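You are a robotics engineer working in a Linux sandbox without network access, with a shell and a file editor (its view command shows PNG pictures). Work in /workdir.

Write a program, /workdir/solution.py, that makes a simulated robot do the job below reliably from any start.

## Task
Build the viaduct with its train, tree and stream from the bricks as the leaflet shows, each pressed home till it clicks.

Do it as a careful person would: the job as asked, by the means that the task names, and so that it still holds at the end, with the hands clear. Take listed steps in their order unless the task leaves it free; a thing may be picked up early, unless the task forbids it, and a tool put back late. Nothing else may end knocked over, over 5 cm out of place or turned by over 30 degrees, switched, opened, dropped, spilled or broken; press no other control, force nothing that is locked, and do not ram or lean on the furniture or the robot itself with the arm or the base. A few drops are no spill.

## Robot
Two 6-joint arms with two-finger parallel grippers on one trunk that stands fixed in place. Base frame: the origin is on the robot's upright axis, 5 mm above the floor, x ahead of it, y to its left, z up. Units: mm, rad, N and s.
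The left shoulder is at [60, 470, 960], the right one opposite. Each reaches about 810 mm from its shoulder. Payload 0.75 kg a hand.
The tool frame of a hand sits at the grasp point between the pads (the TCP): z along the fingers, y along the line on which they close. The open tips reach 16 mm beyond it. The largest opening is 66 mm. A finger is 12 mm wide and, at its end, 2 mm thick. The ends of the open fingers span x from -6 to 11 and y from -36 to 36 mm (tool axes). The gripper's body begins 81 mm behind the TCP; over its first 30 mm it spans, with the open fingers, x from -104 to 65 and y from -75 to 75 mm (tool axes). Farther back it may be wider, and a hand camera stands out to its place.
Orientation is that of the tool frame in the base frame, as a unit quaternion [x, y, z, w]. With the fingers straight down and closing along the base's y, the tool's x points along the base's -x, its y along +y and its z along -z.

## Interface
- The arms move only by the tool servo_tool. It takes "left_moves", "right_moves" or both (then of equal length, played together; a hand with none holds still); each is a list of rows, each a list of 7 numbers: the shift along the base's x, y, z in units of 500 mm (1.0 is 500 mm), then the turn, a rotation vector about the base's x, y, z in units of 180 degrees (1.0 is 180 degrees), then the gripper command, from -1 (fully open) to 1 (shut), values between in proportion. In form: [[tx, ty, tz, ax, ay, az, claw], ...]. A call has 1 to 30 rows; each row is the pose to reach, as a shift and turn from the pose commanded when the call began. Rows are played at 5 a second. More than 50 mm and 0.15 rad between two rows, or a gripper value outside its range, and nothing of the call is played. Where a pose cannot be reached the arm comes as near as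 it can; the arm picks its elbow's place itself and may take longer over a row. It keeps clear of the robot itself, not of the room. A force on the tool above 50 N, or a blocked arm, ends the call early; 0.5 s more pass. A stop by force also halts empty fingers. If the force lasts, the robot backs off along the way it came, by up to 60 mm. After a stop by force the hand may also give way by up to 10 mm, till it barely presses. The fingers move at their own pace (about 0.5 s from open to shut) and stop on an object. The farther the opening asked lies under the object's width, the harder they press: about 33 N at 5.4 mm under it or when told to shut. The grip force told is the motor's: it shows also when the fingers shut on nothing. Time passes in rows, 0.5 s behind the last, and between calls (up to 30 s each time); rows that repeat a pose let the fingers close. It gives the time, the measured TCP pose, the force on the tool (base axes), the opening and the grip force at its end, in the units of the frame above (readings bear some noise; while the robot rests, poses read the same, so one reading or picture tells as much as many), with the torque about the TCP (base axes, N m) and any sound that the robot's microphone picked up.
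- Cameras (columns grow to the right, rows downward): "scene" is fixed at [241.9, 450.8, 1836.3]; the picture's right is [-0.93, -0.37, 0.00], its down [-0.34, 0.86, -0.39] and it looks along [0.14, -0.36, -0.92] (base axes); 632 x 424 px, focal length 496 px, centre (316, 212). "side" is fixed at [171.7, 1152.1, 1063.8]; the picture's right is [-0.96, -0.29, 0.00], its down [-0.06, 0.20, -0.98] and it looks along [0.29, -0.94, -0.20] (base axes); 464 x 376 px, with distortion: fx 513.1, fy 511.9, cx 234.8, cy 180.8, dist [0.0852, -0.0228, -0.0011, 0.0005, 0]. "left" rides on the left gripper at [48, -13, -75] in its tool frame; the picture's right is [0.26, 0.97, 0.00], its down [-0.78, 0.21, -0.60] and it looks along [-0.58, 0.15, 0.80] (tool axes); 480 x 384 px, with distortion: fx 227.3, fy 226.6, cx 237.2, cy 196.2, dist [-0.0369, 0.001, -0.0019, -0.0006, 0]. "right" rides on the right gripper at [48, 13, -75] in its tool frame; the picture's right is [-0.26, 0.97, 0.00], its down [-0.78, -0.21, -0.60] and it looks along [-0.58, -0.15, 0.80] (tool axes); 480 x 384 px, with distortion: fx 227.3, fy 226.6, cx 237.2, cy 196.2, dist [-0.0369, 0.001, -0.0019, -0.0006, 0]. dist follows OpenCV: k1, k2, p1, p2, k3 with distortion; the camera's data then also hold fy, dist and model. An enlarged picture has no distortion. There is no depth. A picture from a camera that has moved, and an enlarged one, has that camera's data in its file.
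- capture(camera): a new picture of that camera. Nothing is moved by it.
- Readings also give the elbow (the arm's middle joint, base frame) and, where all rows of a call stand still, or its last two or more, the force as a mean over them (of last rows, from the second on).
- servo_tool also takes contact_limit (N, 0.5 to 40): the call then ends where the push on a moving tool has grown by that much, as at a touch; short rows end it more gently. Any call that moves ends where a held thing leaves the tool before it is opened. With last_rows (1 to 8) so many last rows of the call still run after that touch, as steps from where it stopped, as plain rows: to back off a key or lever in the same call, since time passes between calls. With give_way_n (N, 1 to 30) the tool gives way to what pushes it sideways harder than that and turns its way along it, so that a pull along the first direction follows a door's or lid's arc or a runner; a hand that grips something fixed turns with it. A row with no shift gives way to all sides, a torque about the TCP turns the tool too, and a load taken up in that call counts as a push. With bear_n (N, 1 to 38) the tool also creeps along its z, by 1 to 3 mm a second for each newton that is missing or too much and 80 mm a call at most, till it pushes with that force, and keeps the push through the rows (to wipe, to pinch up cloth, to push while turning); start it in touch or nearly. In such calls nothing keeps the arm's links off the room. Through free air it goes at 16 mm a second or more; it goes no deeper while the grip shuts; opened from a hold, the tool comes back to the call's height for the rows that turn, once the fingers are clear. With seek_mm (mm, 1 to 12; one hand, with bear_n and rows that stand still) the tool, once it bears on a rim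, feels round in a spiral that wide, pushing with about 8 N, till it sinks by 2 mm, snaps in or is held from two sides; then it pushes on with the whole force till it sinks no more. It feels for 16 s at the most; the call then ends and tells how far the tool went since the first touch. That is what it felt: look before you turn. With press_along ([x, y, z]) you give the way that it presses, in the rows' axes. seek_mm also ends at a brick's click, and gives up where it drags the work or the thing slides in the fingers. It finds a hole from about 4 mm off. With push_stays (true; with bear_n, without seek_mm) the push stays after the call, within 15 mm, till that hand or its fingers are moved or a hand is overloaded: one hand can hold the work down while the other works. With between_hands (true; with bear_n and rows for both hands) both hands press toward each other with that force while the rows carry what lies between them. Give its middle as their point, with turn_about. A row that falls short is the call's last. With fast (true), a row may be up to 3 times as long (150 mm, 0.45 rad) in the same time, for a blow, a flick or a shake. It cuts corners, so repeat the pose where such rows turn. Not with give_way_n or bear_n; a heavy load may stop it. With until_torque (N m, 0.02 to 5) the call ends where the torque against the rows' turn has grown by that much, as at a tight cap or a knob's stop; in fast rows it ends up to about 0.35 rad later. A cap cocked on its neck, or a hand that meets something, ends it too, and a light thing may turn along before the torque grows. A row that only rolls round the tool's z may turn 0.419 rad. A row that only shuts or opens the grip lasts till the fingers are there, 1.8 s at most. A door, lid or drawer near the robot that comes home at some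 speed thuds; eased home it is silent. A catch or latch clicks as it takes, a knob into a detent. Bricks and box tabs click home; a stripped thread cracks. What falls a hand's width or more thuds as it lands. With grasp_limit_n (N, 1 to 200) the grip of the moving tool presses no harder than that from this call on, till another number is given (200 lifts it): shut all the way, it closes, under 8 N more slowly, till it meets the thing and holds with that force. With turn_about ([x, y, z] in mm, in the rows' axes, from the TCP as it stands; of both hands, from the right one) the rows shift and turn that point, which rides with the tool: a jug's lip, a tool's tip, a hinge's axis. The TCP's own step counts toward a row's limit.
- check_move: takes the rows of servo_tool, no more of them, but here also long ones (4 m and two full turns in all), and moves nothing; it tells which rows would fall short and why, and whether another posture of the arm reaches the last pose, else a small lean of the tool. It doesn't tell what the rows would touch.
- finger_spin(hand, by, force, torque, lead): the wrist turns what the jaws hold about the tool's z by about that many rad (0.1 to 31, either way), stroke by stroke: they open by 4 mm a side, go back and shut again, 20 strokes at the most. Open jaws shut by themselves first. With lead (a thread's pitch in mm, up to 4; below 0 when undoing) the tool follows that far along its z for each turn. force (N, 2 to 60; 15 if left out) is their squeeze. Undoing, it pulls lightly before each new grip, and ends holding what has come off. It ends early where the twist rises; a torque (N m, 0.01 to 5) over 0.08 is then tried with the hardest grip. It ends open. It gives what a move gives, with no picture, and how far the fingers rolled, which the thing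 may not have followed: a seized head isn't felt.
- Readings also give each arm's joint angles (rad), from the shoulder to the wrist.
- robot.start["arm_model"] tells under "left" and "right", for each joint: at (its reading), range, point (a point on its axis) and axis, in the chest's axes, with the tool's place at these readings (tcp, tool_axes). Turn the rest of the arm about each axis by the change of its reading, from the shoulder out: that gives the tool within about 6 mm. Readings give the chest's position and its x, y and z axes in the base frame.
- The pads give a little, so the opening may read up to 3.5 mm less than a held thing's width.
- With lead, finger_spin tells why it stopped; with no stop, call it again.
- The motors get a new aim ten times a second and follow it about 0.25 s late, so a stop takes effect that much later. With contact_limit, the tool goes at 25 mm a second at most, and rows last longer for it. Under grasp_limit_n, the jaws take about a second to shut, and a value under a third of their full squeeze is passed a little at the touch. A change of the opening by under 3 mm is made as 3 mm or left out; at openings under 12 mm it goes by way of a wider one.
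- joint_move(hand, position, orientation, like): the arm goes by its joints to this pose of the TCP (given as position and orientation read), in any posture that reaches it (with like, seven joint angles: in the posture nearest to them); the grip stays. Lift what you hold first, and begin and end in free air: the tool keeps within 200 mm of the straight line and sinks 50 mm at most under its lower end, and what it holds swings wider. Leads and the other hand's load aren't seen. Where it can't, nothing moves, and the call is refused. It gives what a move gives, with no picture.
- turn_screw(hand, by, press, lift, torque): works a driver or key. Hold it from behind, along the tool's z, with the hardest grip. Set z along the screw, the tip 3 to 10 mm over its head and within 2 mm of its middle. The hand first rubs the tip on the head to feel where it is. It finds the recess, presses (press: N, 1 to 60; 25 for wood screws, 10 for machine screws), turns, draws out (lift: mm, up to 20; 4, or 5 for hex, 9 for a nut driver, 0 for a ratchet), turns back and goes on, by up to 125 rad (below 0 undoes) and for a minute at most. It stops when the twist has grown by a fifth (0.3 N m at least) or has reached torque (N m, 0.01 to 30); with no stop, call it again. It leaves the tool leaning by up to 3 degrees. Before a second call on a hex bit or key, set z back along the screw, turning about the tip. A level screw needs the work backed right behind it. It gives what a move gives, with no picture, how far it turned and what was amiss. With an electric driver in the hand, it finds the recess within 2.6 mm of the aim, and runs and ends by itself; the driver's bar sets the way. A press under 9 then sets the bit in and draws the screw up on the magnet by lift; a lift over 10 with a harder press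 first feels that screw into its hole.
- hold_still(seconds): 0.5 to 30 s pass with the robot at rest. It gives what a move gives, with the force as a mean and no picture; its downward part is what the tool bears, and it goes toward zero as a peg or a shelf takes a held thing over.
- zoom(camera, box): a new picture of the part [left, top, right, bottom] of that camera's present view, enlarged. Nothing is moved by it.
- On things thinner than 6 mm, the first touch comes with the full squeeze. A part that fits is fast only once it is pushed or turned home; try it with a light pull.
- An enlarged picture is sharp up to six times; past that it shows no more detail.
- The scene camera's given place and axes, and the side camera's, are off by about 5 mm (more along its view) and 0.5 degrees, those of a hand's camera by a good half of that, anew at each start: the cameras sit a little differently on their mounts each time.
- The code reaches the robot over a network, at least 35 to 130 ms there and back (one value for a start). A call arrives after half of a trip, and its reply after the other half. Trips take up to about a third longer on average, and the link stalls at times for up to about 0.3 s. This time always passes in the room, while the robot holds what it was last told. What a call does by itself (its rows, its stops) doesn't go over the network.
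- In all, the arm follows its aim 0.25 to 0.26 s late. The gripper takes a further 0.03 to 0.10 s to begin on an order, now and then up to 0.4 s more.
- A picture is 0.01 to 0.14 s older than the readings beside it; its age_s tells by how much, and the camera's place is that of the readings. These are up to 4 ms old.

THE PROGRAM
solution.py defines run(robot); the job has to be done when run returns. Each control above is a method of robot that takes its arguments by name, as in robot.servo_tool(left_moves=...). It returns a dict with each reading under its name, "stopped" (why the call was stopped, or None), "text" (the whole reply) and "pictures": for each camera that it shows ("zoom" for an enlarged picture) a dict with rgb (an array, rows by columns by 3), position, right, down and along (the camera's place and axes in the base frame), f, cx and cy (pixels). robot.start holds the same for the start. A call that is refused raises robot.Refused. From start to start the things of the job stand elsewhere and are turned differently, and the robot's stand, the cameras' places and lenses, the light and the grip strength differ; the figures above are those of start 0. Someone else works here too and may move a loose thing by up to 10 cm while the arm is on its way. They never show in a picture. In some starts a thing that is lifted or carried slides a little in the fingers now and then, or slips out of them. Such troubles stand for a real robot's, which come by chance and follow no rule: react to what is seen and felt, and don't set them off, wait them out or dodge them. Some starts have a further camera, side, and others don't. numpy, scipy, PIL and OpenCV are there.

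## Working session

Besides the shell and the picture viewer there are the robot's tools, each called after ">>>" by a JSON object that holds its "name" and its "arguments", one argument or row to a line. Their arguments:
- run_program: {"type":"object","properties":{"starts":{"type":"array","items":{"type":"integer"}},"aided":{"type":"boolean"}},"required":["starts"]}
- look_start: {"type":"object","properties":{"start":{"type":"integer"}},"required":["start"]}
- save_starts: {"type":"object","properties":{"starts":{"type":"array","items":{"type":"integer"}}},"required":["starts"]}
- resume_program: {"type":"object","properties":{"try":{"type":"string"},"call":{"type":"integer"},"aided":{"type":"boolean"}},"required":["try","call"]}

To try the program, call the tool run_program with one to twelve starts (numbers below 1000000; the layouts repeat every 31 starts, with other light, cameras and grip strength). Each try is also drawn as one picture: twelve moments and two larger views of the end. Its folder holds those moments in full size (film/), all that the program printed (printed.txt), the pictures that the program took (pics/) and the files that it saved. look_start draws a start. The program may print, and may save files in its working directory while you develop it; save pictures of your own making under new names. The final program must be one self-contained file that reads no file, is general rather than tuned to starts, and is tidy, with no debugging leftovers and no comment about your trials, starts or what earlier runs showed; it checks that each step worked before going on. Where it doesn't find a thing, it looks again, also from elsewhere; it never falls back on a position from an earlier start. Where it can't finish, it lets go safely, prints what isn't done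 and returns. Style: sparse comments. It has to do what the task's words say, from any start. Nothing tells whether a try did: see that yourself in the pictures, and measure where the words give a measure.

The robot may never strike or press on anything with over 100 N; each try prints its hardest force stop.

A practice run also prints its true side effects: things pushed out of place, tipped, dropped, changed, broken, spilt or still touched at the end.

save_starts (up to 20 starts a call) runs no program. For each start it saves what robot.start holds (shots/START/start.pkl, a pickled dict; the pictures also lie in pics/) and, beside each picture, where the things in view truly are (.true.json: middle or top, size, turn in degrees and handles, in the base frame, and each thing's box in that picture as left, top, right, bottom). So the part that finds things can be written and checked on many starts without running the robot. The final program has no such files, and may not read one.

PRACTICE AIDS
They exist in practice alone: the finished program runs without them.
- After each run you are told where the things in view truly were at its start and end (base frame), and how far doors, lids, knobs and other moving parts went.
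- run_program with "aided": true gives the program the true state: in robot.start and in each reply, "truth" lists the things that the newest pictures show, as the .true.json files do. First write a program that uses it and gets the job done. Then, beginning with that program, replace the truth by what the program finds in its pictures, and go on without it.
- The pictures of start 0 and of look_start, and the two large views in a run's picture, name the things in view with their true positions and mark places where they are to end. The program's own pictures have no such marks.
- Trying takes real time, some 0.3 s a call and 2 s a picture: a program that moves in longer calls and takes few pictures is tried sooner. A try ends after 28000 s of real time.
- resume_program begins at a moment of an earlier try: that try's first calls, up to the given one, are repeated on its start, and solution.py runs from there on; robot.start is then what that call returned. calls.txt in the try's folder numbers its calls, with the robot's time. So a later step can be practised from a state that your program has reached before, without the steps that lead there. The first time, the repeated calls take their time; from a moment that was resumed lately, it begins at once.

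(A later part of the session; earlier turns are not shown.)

```bash
cd /workdir && cat src/c_arm.py src/d_survey.py
```

```text
# ---------------------------------------------------------------- arms

class Arm:
    """The kinematics of one arm, as its motors read."""

    def __init__(self, model, chest):
        self.at = np.array(model["at"])[JOINTS]
        self.limits = np.array(model["range"])[JOINTS]
        self.points = carry(chest, np.array(model["point"])[JOINTS])
        axes = np.array(model["axis"])[JOINTS] @ chest[:3, :3].T
        self.axes = axes / norm(axes)[:, None]
        self.home = chest @ pose(Rotation.from_matrix(np.transpose(model["tool_axes"])).as_matrix(), model["tcp"])
        self.shoulder, elbow, wrist = self.points[[1, 2, 4]]
        self.links = norm(np.array([elbow - self.shoulder, wrist - elbow, self.home[:3, 3] - wrist]))
        self.signs = np.sign([self.axes[0, 2], 1, 1, self.axes[3] @ (wrist - elbow), 1,
                              self.axes[5] @ self.home[:3, 2]])
        self.zero = np.zeros(6)
        self.zero = self.at - self.angles(self.home)

    def frames(self, q):
        T, frames = np.eye(4), []
        for axis, point, turn in zip(self.axes, self.points, q - self.at):
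            R = rot(axis * turn)
            T = T @ pose(R, point - R @ point)
            frames.append(T)
        return frames

    def tool(self, q):
        return self.frames(q)[-1] @ self.home

    def jacobian(self, q, point):
        frames = self.frames(q)
        axes = np.array([T[:3, :3] @ axis for T, axis in zip(frames, self.axes)])
        points = np.array([carry(T, p) for T, p in zip(frames, self.points)])
        return np.r_[np.cross(axes, point - points).T, axes.T]

    def angles(self, T):
        """Joint angles, elbow up, for tool poses (any leading shape)."""
        upper, fore, hand = self.links
        x, y, z = np.moveaxis(T[..., :3, 3] - hand * T[..., :3, 2] - self.shoulder, -1, 0)
        swing, far = np.arctan2(y, x), np.sqrt(x * x + y * y + z * z)
        bend = np.arccos(np.clip((far ** 2 - upper ** 2 - fore ** 2) / (2 * upper * fore), -1, np.cos(0.27)))
        lean = np.arctan2(np.hypot(x, y), z) - np.arctan2(fore * np.sin(bend), upper + fore * np.cos(bend))
        c, s, cf, sf = (f(a)[..., None] for a in (swing, lean + bend) for f in (np.cos, np.sin))
        outward, across = c * T[..., 0, :3] + s * T[..., 1, :3], c * T[..., 1, :3] - s * T[..., 0, :3]
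        under, ahead = cf * outward - sf * T[..., 2, :3], sf * outward + cf * T[..., 2, :3]
        wrist = (np.arctan2(across[..., 2], under[..., 2]), np.arccos(np.clip(ahead[..., 2], -1, 1)),
                 np.arctan2(ahead[..., 1], -ahead[..., 0]))
        return np.stack((swing, lean, bend) + wrist, -1) * self.signs + self.zero

    def room(self, q):
        """The angle left to the nearest joint limit, straight elbow or straight wrist."""
        to_limits = np.minimum(q - self.limits[:, 0], self.limits[:, 1] - q).min(-1)
        return np.minimum(to_limits, np.minimum((q[..., 2] - self.zero[2] - 0.3) / 2.5, q[..., 4] - 0.2))


class Hand:
    """Moves one hand, and learns from its camera where the fingers truly are."""

    # Unknown errors: offsets and gains of the joints, the arm's seat, the tool, and a rest that changes with posture.
    SIGMAS = np.r_[0.015, 0.015, 0.02, 0.04, 0.04, 0.04, [0.005] * 6,
                   9, 9, 15, 0.01, 0.01, 0.01, 1, 1, 1, 0.005, 0.005, 0.005, 1, 1, 1, 0.004, 0.004, 0.004]

    def __init__(self, robot, side):
        self.robot, self.side, self.clicks = robot, side, 0
        start = robot.start
        self.arm = Arm(start["arm_model"][side], pose(np.eye(3), start["chest position"]))
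        self.errors, self.doubt = np.zeros(len(self.SIGMAS)), spread(*self.SIGMAS)
        self.read(start)
        self.lens = View(start["pictures"][side])
        self.mount = inv(self.tip()) @ self.lens.T
        self.lens.clear = cv2.rectangle(0 * self.lens.clear, CLOSE_VIEW[:2], CLOSE_VIEW[2:], 1, cv2.FILLED)
        mask_fingers(self.lens, self.mount, 2 * PITCH)
        self.command, self.asked, self.last_look = self.q, OPEN, self.q
        self.friction = np.c_[[0.0015, 0.012, 0.007, 0.004, 0.004, 0.002], np.full(6, 0.01), np.zeros(6)]
        self.friction_doubt = np.tile(spread(0.003, 0.012, 0.003), (6, 1, 1))
        self.sense, self.trim = np.zeros(6), np.zeros(6)
        outward = np.sign(self.arm.shoulder[1])
        self.berth = grip(outward * np.pi / 2, 0, (50, outward * 250, 1010))
        self.held = self.hold = self.holds = self.refuge = None
        self.parked = False

    def read(self, reply):
        self.reply = reply
        q = np.array(reply[self.side + "_joint angles"])[JOINTS]
        p = self.arm.tool(q)[:3, 3]
        J = self.arm.jacobian(q, p)[:3]
        self.q = q + J.T @ np.linalg.solve(J @ J.T + 100 ** 2 * np.eye(3), reply[self.side + "_position"] - p)
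        self.opening = reply[self.side + "_gripper_width"]
        self.force = np.array(reply[self.side + "_contact_force"])
        self.listen(reply)

    def listen(self, reply):
        heard = str(reply.get("heard"))
        self.clicks += heard.count("click") - heard.count("pop")

    def flaws(self, errors):
        offsets, gains, seat, tool, rest = errors.reshape(5, 6)
        seat = shift(*self.arm.shoulder) @ twist(seat) @ shift(*-self.arm.shoulder)
        return offsets - gains * self.arm.at, 1 + gains, seat, shift(*TIP_IN_TOOL) @ twist(tool + rest)

    def tip(self, q=None, errors=None):
        offsets, gains, seat, fingers = self.flaws(self.errors if errors is None else errors)
        return seat @ self.arm.tool(offsets + gains * (self.q if q is None else q)) @ fingers

    def angles(self, tips):
        offsets, gains, seat, fingers = self.flaws(self.errors)
        return (self.arm.angles(inv(seat) @ tips @ inv(fingers)) - offsets) / gains

    def send(self, commands):
        """Plays joint commands as rows."""
        rows, start = [], self.arm.tool(self.command)
        commands = np.clip(commands, *(self.arm.limits + (0.004, -0.004)).T)
        for q in commands:
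            T = self.arm.tool(q)
            turn = rotvec(T[:3, :3] @ start[:3, :3].T)
            rows.append(np.r_[(T - start)[:3, 3] / 500, turn / np.pi, 1 - 2 * self.asked / OPEN].tolist())
        try:
            self.read(self.robot.servo_tool(**{self.side + "_moves": rows}))
        except self.robot.Refused as refusal:
            raise Trouble(str(refusal)) from refusal
        self.command, self.parked = commands[-1], False
        if self.reply["stopped"]:
            self.command = self.q
            raise Trouble(self.reply["stopped"])
        if "out of reach" in self.reply["text"]:
            raise Trouble("the arm fell short")

    def take_command(self):
        """Sets the commanded pose outright, since rows only tell changes to it."""
        q = self.angles(shift(z=15) @ self.tip())
        T = self.arm.tool(q)
        try:
            self.read(self.robot.joint_move(hand=self.side, position=T[:3, 3].tolist(),
                                            orientation=Rotation.from_matrix(T[:3, :3]).as_quat().tolist(),
                                            like=np.insert(q, 2, 0).tolist()))
            self.command = q
        except self.robot.Refused:
            pass

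    def loads(self, q):
        """What holds each joint back: friction against its last motion, weight, and a steady rest."""
        return np.c_[self.sense, self.arm.jacobian(q, self.arm.tool(q)[:3, 3])[2] / 400, np.ones(6)]

    def follow(self, before, path):
        """Leads each joint along the path by as much as it is held back."""
        commands = []
        for q in path:
            self.sense = np.clip(self.sense + (q - before) / 0.002, -1, 1)
            commands.append(q + self.trim + (self.loads(q) * self.friction).sum(1))
            before = q
        commands = self.divided([self.command] + commands)
        for k in range(0, len(commands), 30):
            self.send(commands[k:k + 30])

    def divided(self, stops, stride=49, turn=0.148):
        path = []
        for start, end in zip(stops, stops[1:]):
            poses = [self.arm.tool(start + (end - start) * t) for t in np.linspace(0, 1, 5)]
            steps = np.array([untwist(inv(a) @ b) for a, b in zip(poses, poses[1:])])
            count = int(4 * max(norm(steps[:, :3]).max() / stride, norm(steps[:, 3:]).max() / turn)) + 1
            path += [start + (end - start) * (k + 1) / count for k in range(count)]
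        return path

    def swing(self, *stops):
        """Goes through joint postures in free air, eases into the last and notes the lag left there."""
        path = [self.q] + self.divided((self.q,) + stops, 42, 0.135)
        last = path[-1] - path[-2]
        self.trim = np.zeros(6)
        self.follow(self.q, path[1:-1] + [path[-1] - part * last for part in (0.35, 0.08, 0)])
        loads = self.loads(self.q)
        surprise = self.command - self.q - (loads * self.friction).sum(1)
        pull = np.einsum("jab,jb->ja", self.friction_doubt, loads)
        gain = pull / ((pull * loads).sum(1, keepdims=True) + 0.004 ** 2)
        self.friction += gain * np.clip(surprise, -0.03, 0.03)[:, None]
        self.friction_doubt += spread(0.0001, 0.0005, 0.0002) - gain[:, :, None] * pull[:, None]

    def line(self, start, end):
        """Joint postures on the straight way from one tip pose to another."""
        count = int(np.ceil(norm((end - start)[:3, 3]) / 40))
        return [self.angles(shift(*(start - end)[:3, 3] * k / count) @ end) for k in range(count)][::-1]

    def slide(self, end):
        self.swing(*self.line(self.tip(), end))

    def nearest(self, tip):
        """Joint angles for a pose close by, with the wrist making up for a small lag of the first joint."""
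        step = self.angles(tip) - self.angles(self.tip())
        lag = step[0] if abs(step[0]) < 0.005 else 0
        J = self.arm.jacobian(self.q, carry(tip, np.array([0, 0, 6]))) * np.c_[[1, 1, 1, 10, 10, 60]]
        return self.q + step + lag * np.r_[-1, np.linalg.pinv(J[:, 1:]) @ J[:, 0]]

    def dab(self, tip):
        """Lifts the hand clear and lets it down to a pose: sticky joints cannot make a small step."""
        straight_up = shift(z=max((tip - self.tip())[2, 3] + 10, 4)) @ self.tip()
        self.follow(self.q, [self.nearest(T) for T in [straight_up] + [shift(z=z) @ tip for z in (10.5, 6, 2.5, 0)]])

    def correct(self, tip):
        self.trim = np.clip(self.trim + 0.5 * (self.nearest(tip) - self.q), -0.025, 0.025)

    def reach(self, tip, leeway):
        self.slide(tip)
        for _ in range(6):
            miss = (self.tip() - tip)[:3, 3]
            if abs(miss[2]) < leeway and norm(miss[:2]) < 2.5:
                break
            self.correct(tip)
            self.dab(tip)

    def give(self):
        """The lead of the joints that presses the tip straight down with one newton."""
        return -self.arm.jacobian(self.q, (self.arm.tool(self.q) @ shift(*TIP_IN_TOOL))[:3, 3])[2] / STIFFNESS

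    def press(self, force):
        """Presses down, then eases off until the hand bears only its own weight."""
        self.sense = np.zeros(6)
        slack, push = self.q + (self.loads(self.q) * self.friction).sum(1), force * self.give()
        self.send(self.divided([self.command + push * part for part in (0, 0.4, 0.8, 1, 1, 0.3)] + [slack]))

    def open_to(self, opening):
        self.asked = opening
        self.send([self.command])

    def note_hold(self, hold):
        """Keeps a steady value of the hold: a piece may slide and pitch in the pads, but springs back sideways."""
        self.holds.append(hold)
        changes = np.array([untwist(each @ inv(self.holds[0])) for each in self.holds[1:]])
        steady = np.where((1, 0, 1, 0, 1, self.held.kind.shape == "round"),
                          np.median(changes[-3:], 0), np.median(changes[:3], 0))
        self.hold = twist(steady) @ self.holds[0]

    def picture(self, box):
        reply = self.robot.zoom(camera=self.side, box=box)
        self.listen(reply)
        view = View(reply["pictures"]["zoom"])
        mask_fingers(view, self.mount, self.opening)
        return view

    def camera(self, errors=None):
        return self.tip(errors=errors) @ self.mount

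    def expect(self, T):
        """The pose in the camera of a frame T, and how it changes with the arm's errors."""
        fade = np.exp(-norm((self.q - self.last_look) * (1, 1, 1, 0.5, 0.5, 0.2)) / 2)
        keep = np.r_[np.ones(24), np.full(6, fade)]
        self.errors, self.last_look = self.errors * keep, self.q
        self.doubt = self.doubt * np.outer(keep, keep) + spread(*self.SIGMAS) * (1 - keep ** 2)
        M = inv(self.camera()) @ T
        nudges = np.diag(self.SIGMAS) * 0.01
        H = np.array([untwist(inv(M) @ inv(self.camera(self.errors + d)) @ T) for d in nudges]).T
        return M, H / np.diag(nudges)

    def learn(self, H, prior, six, covariance):
        gain = self.doubt @ H.T @ inv(prior)
        self.errors = self.errors + gain @ six
        self.doubt = self.doubt - gain @ (prior - covariance) @ gain.T


def grip(heading, lean, at=(0, 0, 0)):
    """The tip's pose with the camera toward the heading and the wrist leaning that way."""
    return pose(rot((0, 0, heading)) @ rot((0, lean, 0)) @ np.diag([1.0, -1, -1]), at)


# ---------------------------------------------------------------- finding the pieces

class Cluster:
    """Stud tops on one square lattice, as seen from an eye and projected on a level plane."""

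    def __init__(self, points, strengths, yaw, eye):
        self.points, self.strengths, self.yaw, self.eye = points, strengths, yaw, eye
        local = (points - points[norm(points - points.mean(0)).argmin()]) @ rot((0, 0, yaw))[:, :2]
        pitch = np.median(cKDTree(local).query(local, 2)[0][:, 1])
        self.cells = np.round(local / pitch)
        self.cells -= self.cells.min(0)

    def at_height(self, z):
        return self.eye + (self.points - self.eye) * (z - self.eye[2]) / (self.points[0, 2] - self.eye[2])

    def fit(self, z):
        """The frame of the first cell if the studs lie at height z, and their true height by their spacing."""
        seen, cells = self.at_height(z) @ (1, 1j, 0), self.cells @ (PITCH, 1j * PITCH)
        arms = cells - cells.mean()
        factor = (seen * arms.conj()).sum() / (np.abs(arms) ** 2).sum()
        origin = seen.mean() - cells.mean() * factor / abs(factor)
        return flat(origin.real, origin.imag, z, np.angle(factor)), self.eye[2] + (z - self.eye[2]) / abs(factor)

    def placements(self, piece, floor):
        """All poses of a piece standing on the floor that put some of its studs on this lattice."""
        frame = self.fit(floor + piece.top)[0]
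        for quarter in range(4):
            turn = flat(0, 0, 0, quarter * np.pi / 2)
            studs = carry(turn, piece.studs)
            slack = np.round(self.cells.max(0) - np.ptp(studs[:, :2], axis=0) / PITCH)
            for cell in grid(*[np.arange(min(n, 0), max(n, 0) + 1) for n in slack]):
                yield frame @ shift(*(np.r_[cell * PITCH, 0] - studs.min(0))) @ turn

    def agreement(self, piece):
        """Studs found less studs missing or left over."""
        studs = carry(piece.T, piece.studs)
        on_piece = cKDTree(studs).query(self.at_height(studs[0, 2]))[0] < 5
        return np.where(on_piece, 1, -1) @ self.strengths - 0.6 * (len(studs) - on_piece.sum())


def clusters_of(points, strengths, eye, tolerance):
    if len(points) < 2:
        return []
    pairs = cKDTree(points).query_pairs(PITCH * (1 + tolerance), output_type="ndarray")
    links = (points[pairs[:, 1]] - points[pairs[:, 0]]) @ (1, 1j, 0)
    keep = np.abs(links) > PITCH * (1 - tolerance)
    for _ in range(2):
        pairs, links = pairs[keep], links[keep]
        joined = np.zeros((len(points),) * 2, bool)
        joined[tuple(pairs.T)] = True
        count, labels = connected_components(joined, directed=False)
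        fourfold, means = np.exp(4j * np.angle(links)), np.zeros(count, complex)
        np.add.at(means, labels[pairs[:, 0]], fourfold * strengths[pairs].prod(1))
        keep = np.abs(np.angle(fourfold * means[labels[pairs[:, 0]]].conj())) < 6 * tolerance
    return [Cluster(points[labels == k], strengths[labels == k], np.angle(means[k]) / 4, eye)
            for k in np.flatnonzero(means)]


def gather_rings(views, z):
    """The stud tops near height z in pictures from one place, without doubles."""
    points, strengths = [], []
    for view in views:
        corners = view.on_plane(inv(view.T), grid((0, view.size[0]), (0, view.size[1])), z)[:, :2]
        low, high = np.maximum(corners.min(0), WORKSPACE[0]), np.minimum(corners.max(0), WORKSPACE[1])
        found = view.rings(inv(view.T), z, low, np.maximum(high, low + 50), step=0.45, least=0.64)
        points.append(found[0])
        strengths.append(found[1])
    points, strengths = np.vstack(points), np.concatenate(strengths)
    rivals = cKDTree(points).query_ball_point(points, 6)
    best = [k for k, near in enumerate(rivals) if near[strengths[near].argmax()] == k]
    return points[best], strengths[best]


def colour_of(view, piece):
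    middle = piece.studs.mean(0) - (0, 0, STUD / 2)
    reach = np.ptp(piece.studs, axis=0) / 2 + 3
    spots = middle + grid(np.linspace(-1, 1, 7), np.linspace(-1, 1, 7), [0]) * reach
    return np.median(sample(view.log, view.pixels(carry(inv(view.T) @ piece.T, spots))), 0)


def colour_gap(colour, piece):
    difference = colour - np.log(np.array(piece.kind.colour) + 15.0)
    return np.hypot(norm(difference - difference.mean()) / 0.15, difference.mean() / 0.3)


def outline_strength(views, piece):
    view = min(views, key=lambda v: np.abs(v.pixels((inv(v.T) @ piece.T)[:3, 3]) / v.size - 0.5).max())
    M = inv(view.T) @ piece.T
    return view.edge_near(*normals_of(view, M, *piece.edges(inv(M)[:3, 3])), 2.0)[1].mean()


def identify(clusters, names, views, overview, tint, table):
    """Gives the names to the clusters that suit them best in studs, height and colour."""
    costs, pieces = np.full((len(names), len(clusters) + len(names)), 7.0), {}
    for name in set(names):
        for k, cluster in enumerate(clusters):
            options = [Piece(name, T) for T in cluster.placements(Piece(name, None), table)]
            piece = max(options, key=cluster.agreement)
            if cluster.agreement(piece) > 0:
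                options = [p for p in options if cluster.agreement(p) > cluster.agreement(piece) - 1e-6]
                piece = max(options, key=lambda p: outline_strength(views, p))
            top = table + piece.top
            leeway = (cluster.eye[2] - top) * (0.004 + 0.012 / np.sqrt(cluster.cells.var(0).sum() * len(cluster.cells)))
            costs[np.array(names) == name, k] = (
                6 * (1 - cluster.agreement(piece) / cluster.strengths.sum()) + 3 / cluster.strengths.sum()
                + colour_gap(colour_of(overview, piece) - tint, piece)
                + min(abs(cluster.fit(top)[1] - top) / (leeway + 2), 3))
            pieces[name, k] = piece
    return [pieces[names[i], k] for i, k in zip(*linear_sum_assignment(costs)) if k < len(clusters)]


def find_mat(view, pieces):
    """The sides of the mat that the pieces lie on, as rows of outward direction and distance; the far side first."""
    middles = np.array([piece.T[:3, 3] for piece in pieces])
    M, steps = inv(view.T), np.arange(-500, 500, 2.0)
    between = (middles[:, None] + middles).reshape(-1, 3) / 2
    difference = view.log - np.median(sample(view.log, view.pixels(carry(M, between))), 0)
    unlike = np.tanh(np.hypot(difference.std(2) / 0.2, difference.mean(2) / 2))
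    options = []
    for angle in np.arange(-30, 30, 0.4) * DEG:
        frame = flat(*middles.mean(0), angle)
        image, local = view.from_above(unlike, M @ frame, 0, (-500, -500), (500, 500), 2.0), carry(inv(frame), middles)
        sides = []
        for axis, sign in ((0, 1), (0, -1), (1, 1), (1, -1)):
            beside = (steps > local[:, 1 - axis].min()) & (steps < local[:, 1 - axis].max())
            profile = np.percentile(image.compress(beside, axis), 35, axis)
            inner, outer = np.roll(profile, 2 * sign), np.roll(profile, -2 * sign)
            beyond = sign * steps - (sign * local[:, axis]).max()
            rise = (outer - inner) * (np.abs(beyond - 50) < 60)
            k = (rise / (inner + 0.5)).argmax()
            rise = np.gradient(profile * sign)[k - 3:k + 4].clip(1e-6) ** 2
            edge = frame[:2, 3] @ frame[:2, axis] + np.average(steps[k - 3:k + 4], weights=rise)
            sides.append(np.r_[sign * frame[:2, axis], sign * edge, rise.sum()])
        options.append(np.array(sides))
    return max(options, key=lambda sides: np.sqrt(sides[:, 3]).sum())[:, :3]


def scene_tiles(robot, overview, z):
    """Enlarged pictures that cover the part of the workspace which the scene camera shows."""
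    M = inv(overview.T)
    spots = carry(M, grid(*[np.arange(low, high + 1, 20) for low, high in zip(*WORKSPACE)], [z]))
    spots = spots[overview.shows(spots)]
    zoom = np.clip(1.6 * np.median(spots[:, 2]) / overview.K[0, 0], 1, 6)
    pixels = overview.pixels(spots)
    step = overview.size / zoom - 8
    cells = np.unique((pixels - pixels.min(0)) // step, axis=0)
    return [View(robot.zoom(camera="scene", box=overview.box(middle, zoom))["pictures"]["zoom"])
            for middle in pixels.min(0) + (cells + 0.5) * step]


class Site:
    """What is known of the table, the model on its base plate and the loose pieces."""

    def __init__(self, table):
        self.table, self.base = table, Piece("base plate", None)
        self.model, self.loose = [self.base], []
        self.to_do, self.setbacks = STEPS, []
        self.home = self.spots = self.mat = None

    def margin(self, points):
        """How far points lie within the mat."""
        return (self.mat[:, 2] - points[..., :2] @ self.mat[:, :2].T).min(-1)

    def target(self, name, column, row, level, turns):
        x, y = (np.array([column, row]) - np.array(self.base.kind[:2]) / 2) * PITCH
        return Piece(name, self.base.T @ flat(x, y, PLATE + level, turns * np.pi / 2))

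    def joints(self, target):
        """Where the underside of a piece takes in studs of the model, in its own frame."""
        studs = np.vstack([carry(inv(target.T) @ piece.T, piece.studs) for piece in self.model])
        return studs[(np.abs(studs - (0, 0, STUD)) < np.r_[target.half, 1]).all(1)] * (1, 1, 0)

    def free_side(self, target):
        """The direction, in a piece's own frame, away from the parts of the model that it must pass closely."""
        away = np.zeros(2)
        for side in np.r_[np.eye(2), -np.eye(2)]:
            beside = carry(target.T, grid(*(side * (target.half + 3))[:, None], np.arange(STUD + 1, 60, 5)))
            away -= side * any(piece.distance(beside).min() < 0 for piece in self.model)
        return away

    def relief(self, without, daring=0.0):
        pieces = [piece for piece in self.model + self.loose if piece not in without]
        return Relief(pieces, self.table, self.mat[0] + (0, 0, LEAFLET_GAP + daring), self.setbacks)

    def add(self, piece, T):
        piece.T, piece.seat = T, inv(self.base.T) @ T
        self.loose.remove(piece)
        self.model.append(piece)
        self.to_do, self.setbacks = self.to_do[1:], []

    def take_back(self, T):
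        self.loose.append(Piece(self.model.pop().name, T))
        self.to_do = STEPS[len(self.model) - 1:]

    def move_model(self, T):
        for piece in self.model:
            piece.T = T @ piece.seat

    def find_model(self, cluster, rings, overview):
        tree, before = cKDTree(rings), self.base.T

        def score(T):
            self.move_model(T)
            studs = carry(T, self.base.studs)
            met = tree.query(studs[in_sight(overview, overview.T, studs, self.model)])[0] < 3
            return met.sum() - 0.5 * (~met).sum() + (0 if before is None else 5 * T[:2, 0] @ before[:2, 0])

        self.move_model(max(cluster.placements(self.base, self.table), key=score))

    def strangers(self, points, eye, known):
        """Which of the ring centres do not belong to the known pieces."""
        on_table = eye + (points - eye) * (self.table - eye[2]) / (points[:, 2:] - eye[2])
        return ~np.any([piece.hides(eye, on_table, 3) for piece in known], 0)

    def survey(self, robot):
        overview = View(robot.capture(camera="scene")["pictures"]["scene"])
        eye, z = overview.T[:3, 3], self.table + BRICK
        views = scene_tiles(robot, overview, z)
        points, strengths = gather_rings(views, z)
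        plate = max(clusters_of(points, strengths, eye, 0.07), key=lambda c: len(c.cells), default=None)
        if plate is None or len(plate.cells) < 14:
            raise Trouble("the base plate is not in sight")
        if self.home is None:
            self.table = plate.fit(z)[1] - self.base.top
        self.find_model(plate, eye + (points - eye) * (self.table + self.base.top - eye[2]) / (z - eye[2]), overview)
        free = self.strangers(points, eye, self.model)
        clusters, tint = clusters_of(points[free], strengths[free], eye, 0.11), np.zeros(3)
        for _ in range(3):
            self.loose = identify(clusters, [entry[0] for entry in self.to_do], views, overview, tint, self.table)
            tint = np.median([colour_of(overview, piece) - np.log(np.array(piece.kind.colour) + 15.0)
                              for piece in self.loose + [self.base]], 0)
        if self.home is None:
            self.lay_out(overview)

    def lay_out(self, overview):
        """Notes where the base plate belongs and where pieces may be laid down."""
        self.home, self.mat = self.base.T, find_mat(overview, self.model + self.loose)
        spots = grid(*[np.arange(low, high, 14) for low, high in zip(*WORKSPACE)])
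        self.spots = spots[self.margin(spots) > 22]
```

```bash
cd /workdir && cat src/e_sight.py src/f_plan.py
```

```text
# ---------------------------------------------------------------- close looks

def in_sight(view, camera, studs, blockers, margin=1.0):
    rim = rims(studs)
    seen = view.shows(carry(inv(camera), rim)).all(1)
    for piece in blockers:
        seen[seen] = ~piece.hides(camera[:3, 3], rim[seen], margin).any(1)
    return seen


def lattice_offset(studs, rings, strengths):
    """The small turn and shift that lays most of the studs on rings."""
    middle = studs.mean(0) * (1, 1, 0)
    step = 1.2 / max(norm((studs - middle)[:, :2]).max(), PITCH / 2)
    i, j = np.nonzero(np.abs(studs[:, None, 2] - rings[:, 2]) < 1)
    bins, best = np.arange(-12.5, 13), (0, np.eye(4))
    nearness = 1 - 0.01 * norm(grid(bins[1:] - 0.5, bins[1:] - 0.5)).reshape(25, 25)
    for yaw in np.arange(-7, 8) * step:
        turn = shift(*middle) @ flat(0, 0, 0, yaw) @ shift(*-middle)
        votes = np.histogram2d(*(rings[j] - carry(turn, studs[i])).T[:2], bins, weights=strengths[j])[0]
        votes = cv2.GaussianBlur(votes, (0, 0), 1.3, borderType=cv2.BORDER_CONSTANT) * nearness * (1 - 0.2 * abs(yaw))
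        if votes.max() > best[0]:
            best = votes.max(), shift(*np.array(np.unravel_index(votes.argmax(), votes.shape)) - 12) @ turn
    return best[1]


def open_studs(body):
    """The studs of a group of pieces that no piece covers, in the frame of the first."""
    studs = np.vstack([carry(piece.T, piece.studs) for piece in body])
    covered = np.any([piece.distance(studs + (0, 0, 1)) < 0 for piece in body], 0)
    return carry(inv(body[0].T), studs[~covered])


def sight(hand, view, body, others, leap=1):
    """Finds a rigid group of pieces, up to so many studs off, in a picture; corrects it and the hand's errors."""
    frame = body[0].T
    M, H = hand.expect(frame)
    studs = open_studs(body)

    def visible(offset):
        for piece in body:
            piece.T = frame @ offset @ piece.seat
        return in_sight(view, hand.camera(), carry(frame @ offset, studs), body + others)

    def rings_round(offset, points, margin):
        levels = [points[np.abs(points[:, 2] - z) < 0.5] for z in np.unique(points[:, 2].round(1))]
        found = [view.rings(M @ offset, p[0, 2], p.min(0)[:2] - margin, p.max(0)[:2] + margin) for p in levels]
        if sum(len(strengths) for _, strengths in found) < 2:
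            raise Trouble(f"no studs where the {body[0].name} should be")
        return tuple(np.concatenate(part) for part in zip(*found))

    def score(offset):
        met, seen = cKDTree(rings).query(carry(offset, studs))[0] < 2.5, visible(offset)
        return np.sum(met * (0.5 + seen) - 0.5 * seen) - np.sqrt(met.sum()) * min(norm(offset[:2, 3]) / 40, 0.4)

    try:
        expected = studs[visible(np.eye(4))]
        rings, strengths = rings_round(np.eye(4), expected, 44 if leap else 16)
        offset, steps = lattice_offset(expected, rings, strengths), np.arange(-leap - 1, leap + 2) * PITCH
        options = [offset @ shift(*step) for step in grid(steps, steps)]
        offset = max(options, key=score) if leap else min(options, key=lambda T: norm(carry(T, expected) - expected).sum())
        six = untwist(offset)
        prior = H @ hand.doubt @ H.T + spread(1.5, 1.5, 0.1, 0.001, 0.001, 0.03)
        if six @ inv(prior) @ six > 14:
            prior += spread(20, 20, 0, 0, 0, 0.3)
        for reach in (3.5, 1.0):
            expected = studs[visible(twist(six))]
            rings = rings_round(twist(six), expected, 12)[0]
            distance, nearest = cKDTree(rings).query(expected)
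            met = distance < reach
            if met.sum() < max(min(3, len(studs)), 0.45 * len(expected)) or norm(offset[:2, 3]) > 1.7 * PITCH:
                raise Trouble(f"the {body[0].name} is not where it was")
            marks = stud_marks(expected[met], view.pixels(carry(M @ twist(six), rings[nearest[met]])))
            six, covariance = fit_pose(view, M, marks, prior, six)
        hand.learn(H, prior, six, covariance)
        found = hand.camera() @ M @ twist(six)
        frame = flat(*found[:2, 3], frame[2, 3], yaw_of(found))
        return M @ twist(six)
    finally:
        for piece in body:
            piece.T = frame @ piece.seat


def fit_piece(view, M, piece, prior, blockers=()):
    """The full pose in the camera of one piece that lies near M, from its studs and edges; and how well it fits."""
    rings, strengths = view.rings(M, piece.top, -piece.half - 14, piece.half + 14, least=0.5)
    studs = piece.studs[in_sight(view, piece.T @ inv(M), carry(piece.T, piece.studs), blockers)]
    marks, six, clearness = np.zeros((0, 8)), np.zeros(6), np.zeros(0)
    if len(rings) and len(studs):
        slides = grid(np.arange(-7, 7.1), np.arange(-7, 7.1), [0])
        distance, nearest = cKDTree(rings).query(studs + slides[:, None])
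        best = (strengths[nearest] ** 2 * np.exp(-(distance / 2.5) ** 2)).sum(1).argmax()
        met = distance[best] < 3.5
        marks = stud_marks(studs[met], view.pixels(carry(M, rings[nearest[best, met]])))
        six = fit_pose(view, M, marks, prior)[0]
        clearness = np.tile(strengths[nearest[best, met]], 2) / (2 * len(studs))
    eye = inv(M @ twist(six))[:3, 3]
    points, directions = piece.edges(eye)
    seen = view.shows(carry(M @ twist(six), points))
    for stud in piece.studs:
        seen &= ~blocked(eye, points, stud - (5, 5, STUD), stud + (5, 5, 0.3))
    for other in blockers:
        seen &= ~other.hides(carry(piece.T, eye), carry(piece.T, points))
    for reach in (2.0, 1.0, 0.6):
        edges = edge_marks(view, M @ twist(six), points[seen], directions[seen], reach)
        six = fit_pose(view, M, np.r_[marks, edges], prior, six, (4, 2, 1.5))[0]
    M = M @ twist(six)
    on_studs, on_edges = (np.exp(-(misfit(view, M, part) / 0.35) ** 2) for part in (marks, edges))
    return M, (on_studs @ clearness + on_edges.sum() / max(seen.sum(), 10)) / 2


def search_piece(view, M, piece, prior, changes, blockers=()):
    """Like fit_piece; where that fits badly, it also starts from poses changed by the given twists."""
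    fit = fit_piece(view, M, piece, prior, blockers)
    if fit[1] < GOOD_FIT or norm((fit[0] - M)[:3, 3]) > 1:
        other = max((fit_piece(view, M @ change, piece, prior, blockers) for change in changes), key=lambda f: f[1])
        other = fit_piece(view, other[0], piece, prior, blockers)
        if other[1] > fit[1] + 0.03:
            return other
    return fit


def measure_hold(hand, view):
    """How the held piece lies in the fingers, and how well that fits the picture."""
    view, piece, hold = copy(view), hand.held, hand.hold
    view.clear = np.ones_like(view.clear)
    axes = np.kron(np.eye(2), hold[:3, :3])
    prior = axes.T @ spread(1, 0.7, 1, 0.03, 0.05, 0.1 if piece.kind.shape == "round" else 0.02) @ axes
    changes = [inv(hold) @ twist((0, 0, z, 0, lean, 0)) @ hold for z, lean in grid((-3, 0, 3), np.arange(-2, 3) * 0.13)]
    M, quality = search_piece(view, inv(hand.mount) @ hold, piece, prior, changes)
    return hand.mount @ M, quality


def sight_all(hand, views, site):
    """Learns the hand's errors from the pattern of the pieces, however large those errors are."""
    middle, view, level = shift(*hand.tip()[:2, 3], site.table), views[0], site.table + BRICK - 2
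    M, H = hand.expect(middle)
    prior = H @ hand.doubt @ H.T + spread(1, 1, 0.3, 0.003, 0.003, 0.005)
    for each in views:
        each.T = hand.camera()
    rings, strengths = gather_rings(views, level)
    pixels, tree = view.pixels(carry(inv(view.T), rings)), cKDTree(rings)
    groups = [carry(inv(middle) @ piece.T, piece.studs) for piece in site.model + site.loose]
    studs, counts = np.vstack(groups), np.concatenate([np.full(len(group), len(group)) for group in groups])

    def grown(piece, T):
        """How well all pieces fit if this one is what appears at T; and the fit."""
        seen, fit, seed = inv(view.T) @ T @ inv(piece.T) @ middle, (None,), (piece.T - middle)[:3, 3]
        for radius in (norm(piece.half), 90, 160, 400, 400):
            miss, nearest = tree.query(view.on_plane(inv(view.T), view.pixels(carry(seen, studs)), level))
            met = (miss < 5) & (norm((studs - seed)[:, :2]) < radius)
            marks = stud_marks(studs[met], pixels[nearest[met]], 0.7 * counts[met] ** 0.5)
            fit = fit_pose(view, M, marks, prior, fit[0], (20, 4, 2))
            seen = M @ twist(fit[0])
        return (1 - miss[met] / 5) @ counts[met] ** -0.5, fit

    clusters = sorted(clusters_of(rings, strengths, view.T[:3, 3], 0.16), key=lambda c: -c.strengths.sum())
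    score, fit = max((grown(piece, T) for cluster in clusters[:6] for piece in site.loose
                      for T in cluster.placements(piece, site.table)
                      if norm((T - piece.T)[:3, 3]) < 90 and T[:2, 0] @ piece.T[:2, 0] > np.cos(16 * DEG)),
                     key=lambda result: result[0], default=(0, None))
    if score < 9:
        raise Trouble(f"the {hand.side} camera does not recognise the pieces")
    hand.learn(H, prior, *fit)


# ---------------------------------------------------------------- planning

Move = namedtuple("Move", "cost purpose hand piece grasp end")


def hand_points(opening, lowest=0):
    """Points on the fingers, gripper, camera and wrist in the tip frame."""
    fingers = [grid((-5.5 - 0.36 * back, 0, 5.5 + 0.2 * back), np.array([-1, 1]) * (opening / 2 + 2 + 0.48 * back), [-back])
               for back in (0, 9, 18, 30, 48, 72) if back >= lowest]
    return np.vstack(fingers + [grid(np.linspace(-107, 62, 7), np.linspace(-75, 75, 6), [-97]),
                                grid((35, 70), (-28, 0, 28), [-80]), grid((-115, 62), (-60, 60), [-170]),
                                grid((-50, 50), (-50, 50), [-230])])


def piece_points(piece, margin=0.0):
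    a, b = piece.half + margin
    return grid(np.linspace(-a, a, int(a / 10) + 2), np.linspace(-b, b, int(b / 10) + 2), [0])


def grasps(piece, leans, at=0.0):
    """Tip poses, in the piece's frame, that hold it across its width."""
    count = 8 if piece.kind.shape == "round" else len(piece.turns) + (piece.kind.shape == "slope")
    height = 9.0 if piece.height == BRICK else 2.4
    return np.array([grip(2 * np.pi * k / count, lean * DEG, (at, 0, height + 4.5 * abs(np.sin(lean * DEG))))
                     for k in range(count) for lean in leans])


class Relief:
    """The heights of what stands on and round the table, widened by a narrow and by a wide margin."""

    LOW, CELL, SHAPE = np.array([-200, -900]), 2.0, (900, 600)

    def __init__(self, pieces, table, back, setbacks):
        self.setbacks = setbacks
        y, x = np.mgrid[:self.SHAPE[0], :self.SHAPE[1]] * self.CELL + self.LOW[::-1, None, None]
        self.maps = []
        for margin in (4, 14):
            leaflet = np.clip((back[0] * x + back[1] * y - back[2] + margin) * LEAFLET_SLOPE, 0, LEAFLET_HEIGHT)
            heights = np.where(x < TRUNK_FRONT + margin, TRUNK_TOP + margin, table + leaflet).astype(np.float32)
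            for piece in sorted(pieces, key=lambda p: p.T[2, 3] + p.top):
                corners = carry(piece.T, piece_points(piece, margin))[:, :2]
                cells = cv2.convexHull(((corners - self.LOW) / self.CELL).round().astype(np.int32))
                cv2.fillConvexPoly(heights, cells, piece.T[2, 3] + piece.top + margin / 2)
            self.maps.append(heights)

    def gap(self, poses, points, wide=False):
        """How far the lowest of the points is above the relief, at each pose."""
        x, y, z = np.moveaxis(poses[..., :3, :3] @ points.T + poses[..., :3, 3:], -2, 0)
        i = np.clip((x - self.LOW[0]) / self.CELL + 0.5, 0, self.SHAPE[1] - 1).astype(int)
        j = np.clip((y - self.LOW[1]) / self.CELL + 0.5, 0, self.SHAPE[0] - 1).astype(int)
        return (z - self.maps[wide][j, i]).min(-1)

    def strain(self, hand, tips, points, least_room=0.04):
        """How awkward the tip poses are for a hand; infinite where it cannot take them."""
        q = hand.angles(np.stack([tips, shift(z=HOVER) @ tips]))
        room = np.minimum(hand.arm.room(q), 1.8 - np.abs(q[..., 3])).min(0)
        cost, able = np.full(room.shape, np.inf), room > least_room
        tips, lean = tips[able], np.arccos(np.clip(-tips[able][:, 2, 2], -1, 1))
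        cost[able] = ((lean / (20 * DEG)) ** 2 + (2 * least_room / room[able]) ** 2
                      + np.clip(-self.gap(tips, points, True) / 10, 0, 2)
                      + np.where(self.gap(tips, points) < 0, np.inf, 0)
                      + sum(2 * np.exp(-(((tips - T) / (0.5, 0.5, 0.5, 12)) ** 2).sum((1, 2))) for T in self.setbacks))
        return cost


class Planner:
    """Chooses hands, grasps and resting places that bring a piece to its place in the model."""

    def __init__(self, site, hands, piece, target, daring=0.0):
        self.site, self.hands, self.piece, self.target, self.daring = site, hands, piece, target, daring
        self.relief, self.open = site.relief([piece], daring), hand_points(PICK_OPENING)
        self.turns = np.array([flat(0, 0, 0, k * np.pi / 2) for k in piece.turns])

    def ways_to_place(self):
        """Each hand and grasp that can set the piece in place with enough of the model in sight, with its cost."""
        site = self.site
        studs, raised = carry(site.base.T, open_studs(site.model)), Piece(self.piece.name, shift(z=25) @ self.target.T)
        options = grasps(self.piece, (-22, -12, 0, 10, 20, 28, 35), site.joints(self.target)[:, 0].mean())
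        for hand in self.hands:
            costs = self.relief.strain(hand, self.target.T @ options, hand_points(RELEASE_OPENING, lowest=9), 0.1)
            for cost, grasp in zip(costs[costs < np.inf], options[costs < np.inf]):
                seen = min(in_sight(hand.lens, held.T @ grasp @ hand.mount, studs, site.model + [held], margin).sum()
                           for held, margin in ((self.target, 3), (raised, 1)))
                for turn in self.turns if seen > 3 else ():
                    yield Move(1.5 * cost + (8 / seen) ** 2, "place", hand, self.piece, turn @ grasp,
                               self.target.T @ inv(turn))

    def ways_to_lift(self, T):
        options = grasps(self.piece, (-25, -12, 0, 12, 24, 34, 42), self.piece.studs[:, 0].mean() / 2)
        for hand in self.hands:
            costs = self.relief.strain(hand, T @ options, self.open)
            for cost, grasp in zip(costs[costs < np.inf], options[costs < np.inf]):
                yield Move(cost, "relay", hand, self.piece, grasp, None)

    def direct(self):
        moves = [way._replace(cost=way.cost + self.relief.strain(way.hand, (self.piece.T @ way.grasp)[None], self.open)[0])
                 for way in self.ways_to_place()]
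        return cheapest(moves)

    def free_spots(self):
        spots = np.array([flat(x, y, self.site.table, 0) for x, y in self.site.spots])
        turns = np.array([flat(0, 0, 0, yaw * DEG) for yaw in range(0, 360, 30)])
        spots = (spots[:, None] @ turns).reshape(-1, 4, 4)
        corners = piece_points(self.piece) @ spots[:, :2, :3].transpose(0, 2, 1) + spots[:, None, :2, 3]
        spots = spots[self.site.margin(corners).min(1) > 0]
        return spots[self.relief.gap(spots, piece_points(self.piece), True) > -1]

    def to_free_spot(self, onward):
        """The best move to a free spot, given the cost of going on from there."""
        spots, lifts = self.free_spots(), list(self.ways_to_lift(self.piece.T))
        if not (len(spots) and lifts):
            return None
        costs = self.costs_at(spots, lifts) / 2 + onward(spots) + norm((spots - self.piece.T)[:, :3, 3]) / 1000
        lift, spot = np.unravel_index(costs.argmin(), costs.shape)
        return cheapest([lifts[lift]._replace(cost=costs.min() + RELAY_COST, end=spots[spot])])

    def costs_at(self, spots, ways):
        return np.array([way.cost + self.relief.strain(way.hand, spots @ way.grasp, self.open) for way in ways])

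    def relay(self):
        """A move to a spot from which the piece can be set in place."""
        return self.to_free_spot(lambda spots: self.costs_at(spots, self.ways_to_place()).min(0, initial=np.inf))

    def shelve(self):
        """A move away from the mat's edge and from where the hands pass pieces to each other."""
        return self.to_free_spot(lambda spots: np.where(np.abs(spots[:, 1, 3]) < SHARED + 15, np.inf,
                                                        100 / self.site.margin(spots[:, :2, 3])))

    def drag(self):
        """A pull that brings the piece to where it can be grasped."""
        piece = self.piece
        if cheapest(self.ways_to_lift(piece.T)):
            return None
        ends = [(pull, cheapest(self.ways_to_lift(pull @ piece.T))) for pull in pulls(15, range(30, 151, 15))
                if self.site.margin((pull @ piece.T)[:2, 3]) > 22]
        return self.pull([piece], piece.studs.mean(0)[:2] + (piece.kind.columns % 2 * PITCH / 2, 0), ends)

    def pull(self, body, spot, ends):
        """The best pull with the fingertips between the studs at a spot; ends are shifts with the move that follows."""
        piece, moves, rest = self.piece, [], self.site.relief(body, self.daring)
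        top = carry(piece.T, np.r_[spot, piece.height + STUD / 2])
        touches = np.array([grip(heading * DEG, lean * DEG, top + (0, 0, 5 * np.sin(lean * DEG)))
                            for heading, lean in grid(range(0, 360, 15), range(0, 51, 5))])
        for hand in self.hands:
            first = self.relief.strain(hand, touches, hand_points(0))
            best = first.argsort()[:6]
            for pull, following in (end for end in ends if end[1]):
                path = np.linspace(np.eye(4), pull, 10)
                costs = np.maximum(first[best], rest.strain(hand, path[:, None] @ touches[best], hand_points(0)).max(0))
                bumps = np.mean(rest.gap(path[1:] @ piece.T, piece_points(piece)) < -1)
                moves.append(Move(following.cost + norm(pull[:3, 3]) / 50 + 20 * bumps + costs.min(), "drag", hand,
                                  piece, inv(piece.T) @ touches[best[costs.argmin()]], pull @ piece.T))
        return cheapest(moves)


def pulls(step, lengths):
    return [shift(length * np.cos(way * DEG), length * np.sin(way * DEG))
            for way, length in grid(range(0, 360, step), lengths)]


def cheapest(moves):
    return min((move for move in moves if move and move.cost < np.inf), key=lambda move: move.cost, default=None)


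def next_moves(site, hands):
    """Moves toward setting the next piece in place, in order of preference; None where there is no such move."""
    def plan(piece, daring=0.0):
        return Planner(site, hands, piece, site.target(*site.to_do[0]), daring)

    def carrying(daring=0.0):
        move = cheapest(plan(piece, daring).direct() for piece in wanted)
        if not move or move.cost > RELAY_COST:
            move = cheapest([move] + [plan(piece, daring).relay() for piece in wanted])
        return move

    def with_model_shifted(pull):
        start = site.base.T
        site.move_model(pull @ start)
        move = site.margin(carry(site.base.T, site.base.studs)).min() > 0 and carrying()
        astray = norm((site.base.T - site.home)[:2, 3])
        site.move_model(start)
        return pull, move and move._replace(cost=move.cost + (astray / 20) ** 2)

    wanted = [piece for piece in site.loose if piece.name == site.to_do[0][0]]
    yield cheapest(plan(piece).shelve() for piece in site.loose if site.margin(piece.T[:2, 3]) < BRINK)
    if not wanted:
        return
    for daring in (0, 12, 25):
        if site.margin(site.target(*site.to_do[0]).T[:2, 3]) > BRINK:
            yield carrying(daring)
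        yield cheapest(plan(piece, daring).drag() for piece in wanted)
    yield plan(site.base).pull(site.model, (0, -2 * PITCH), [with_model_shifted(pull) for pull in pulls(30, (20, 40, 80))])
    for piece in sorted(site.loose, key=lambda piece: np.abs(piece.T[:2, 3]).sum()):
        if piece not in wanted and abs(piece.T[1, 3]) < SHARED:
            yield plan(piece).shelve()
```

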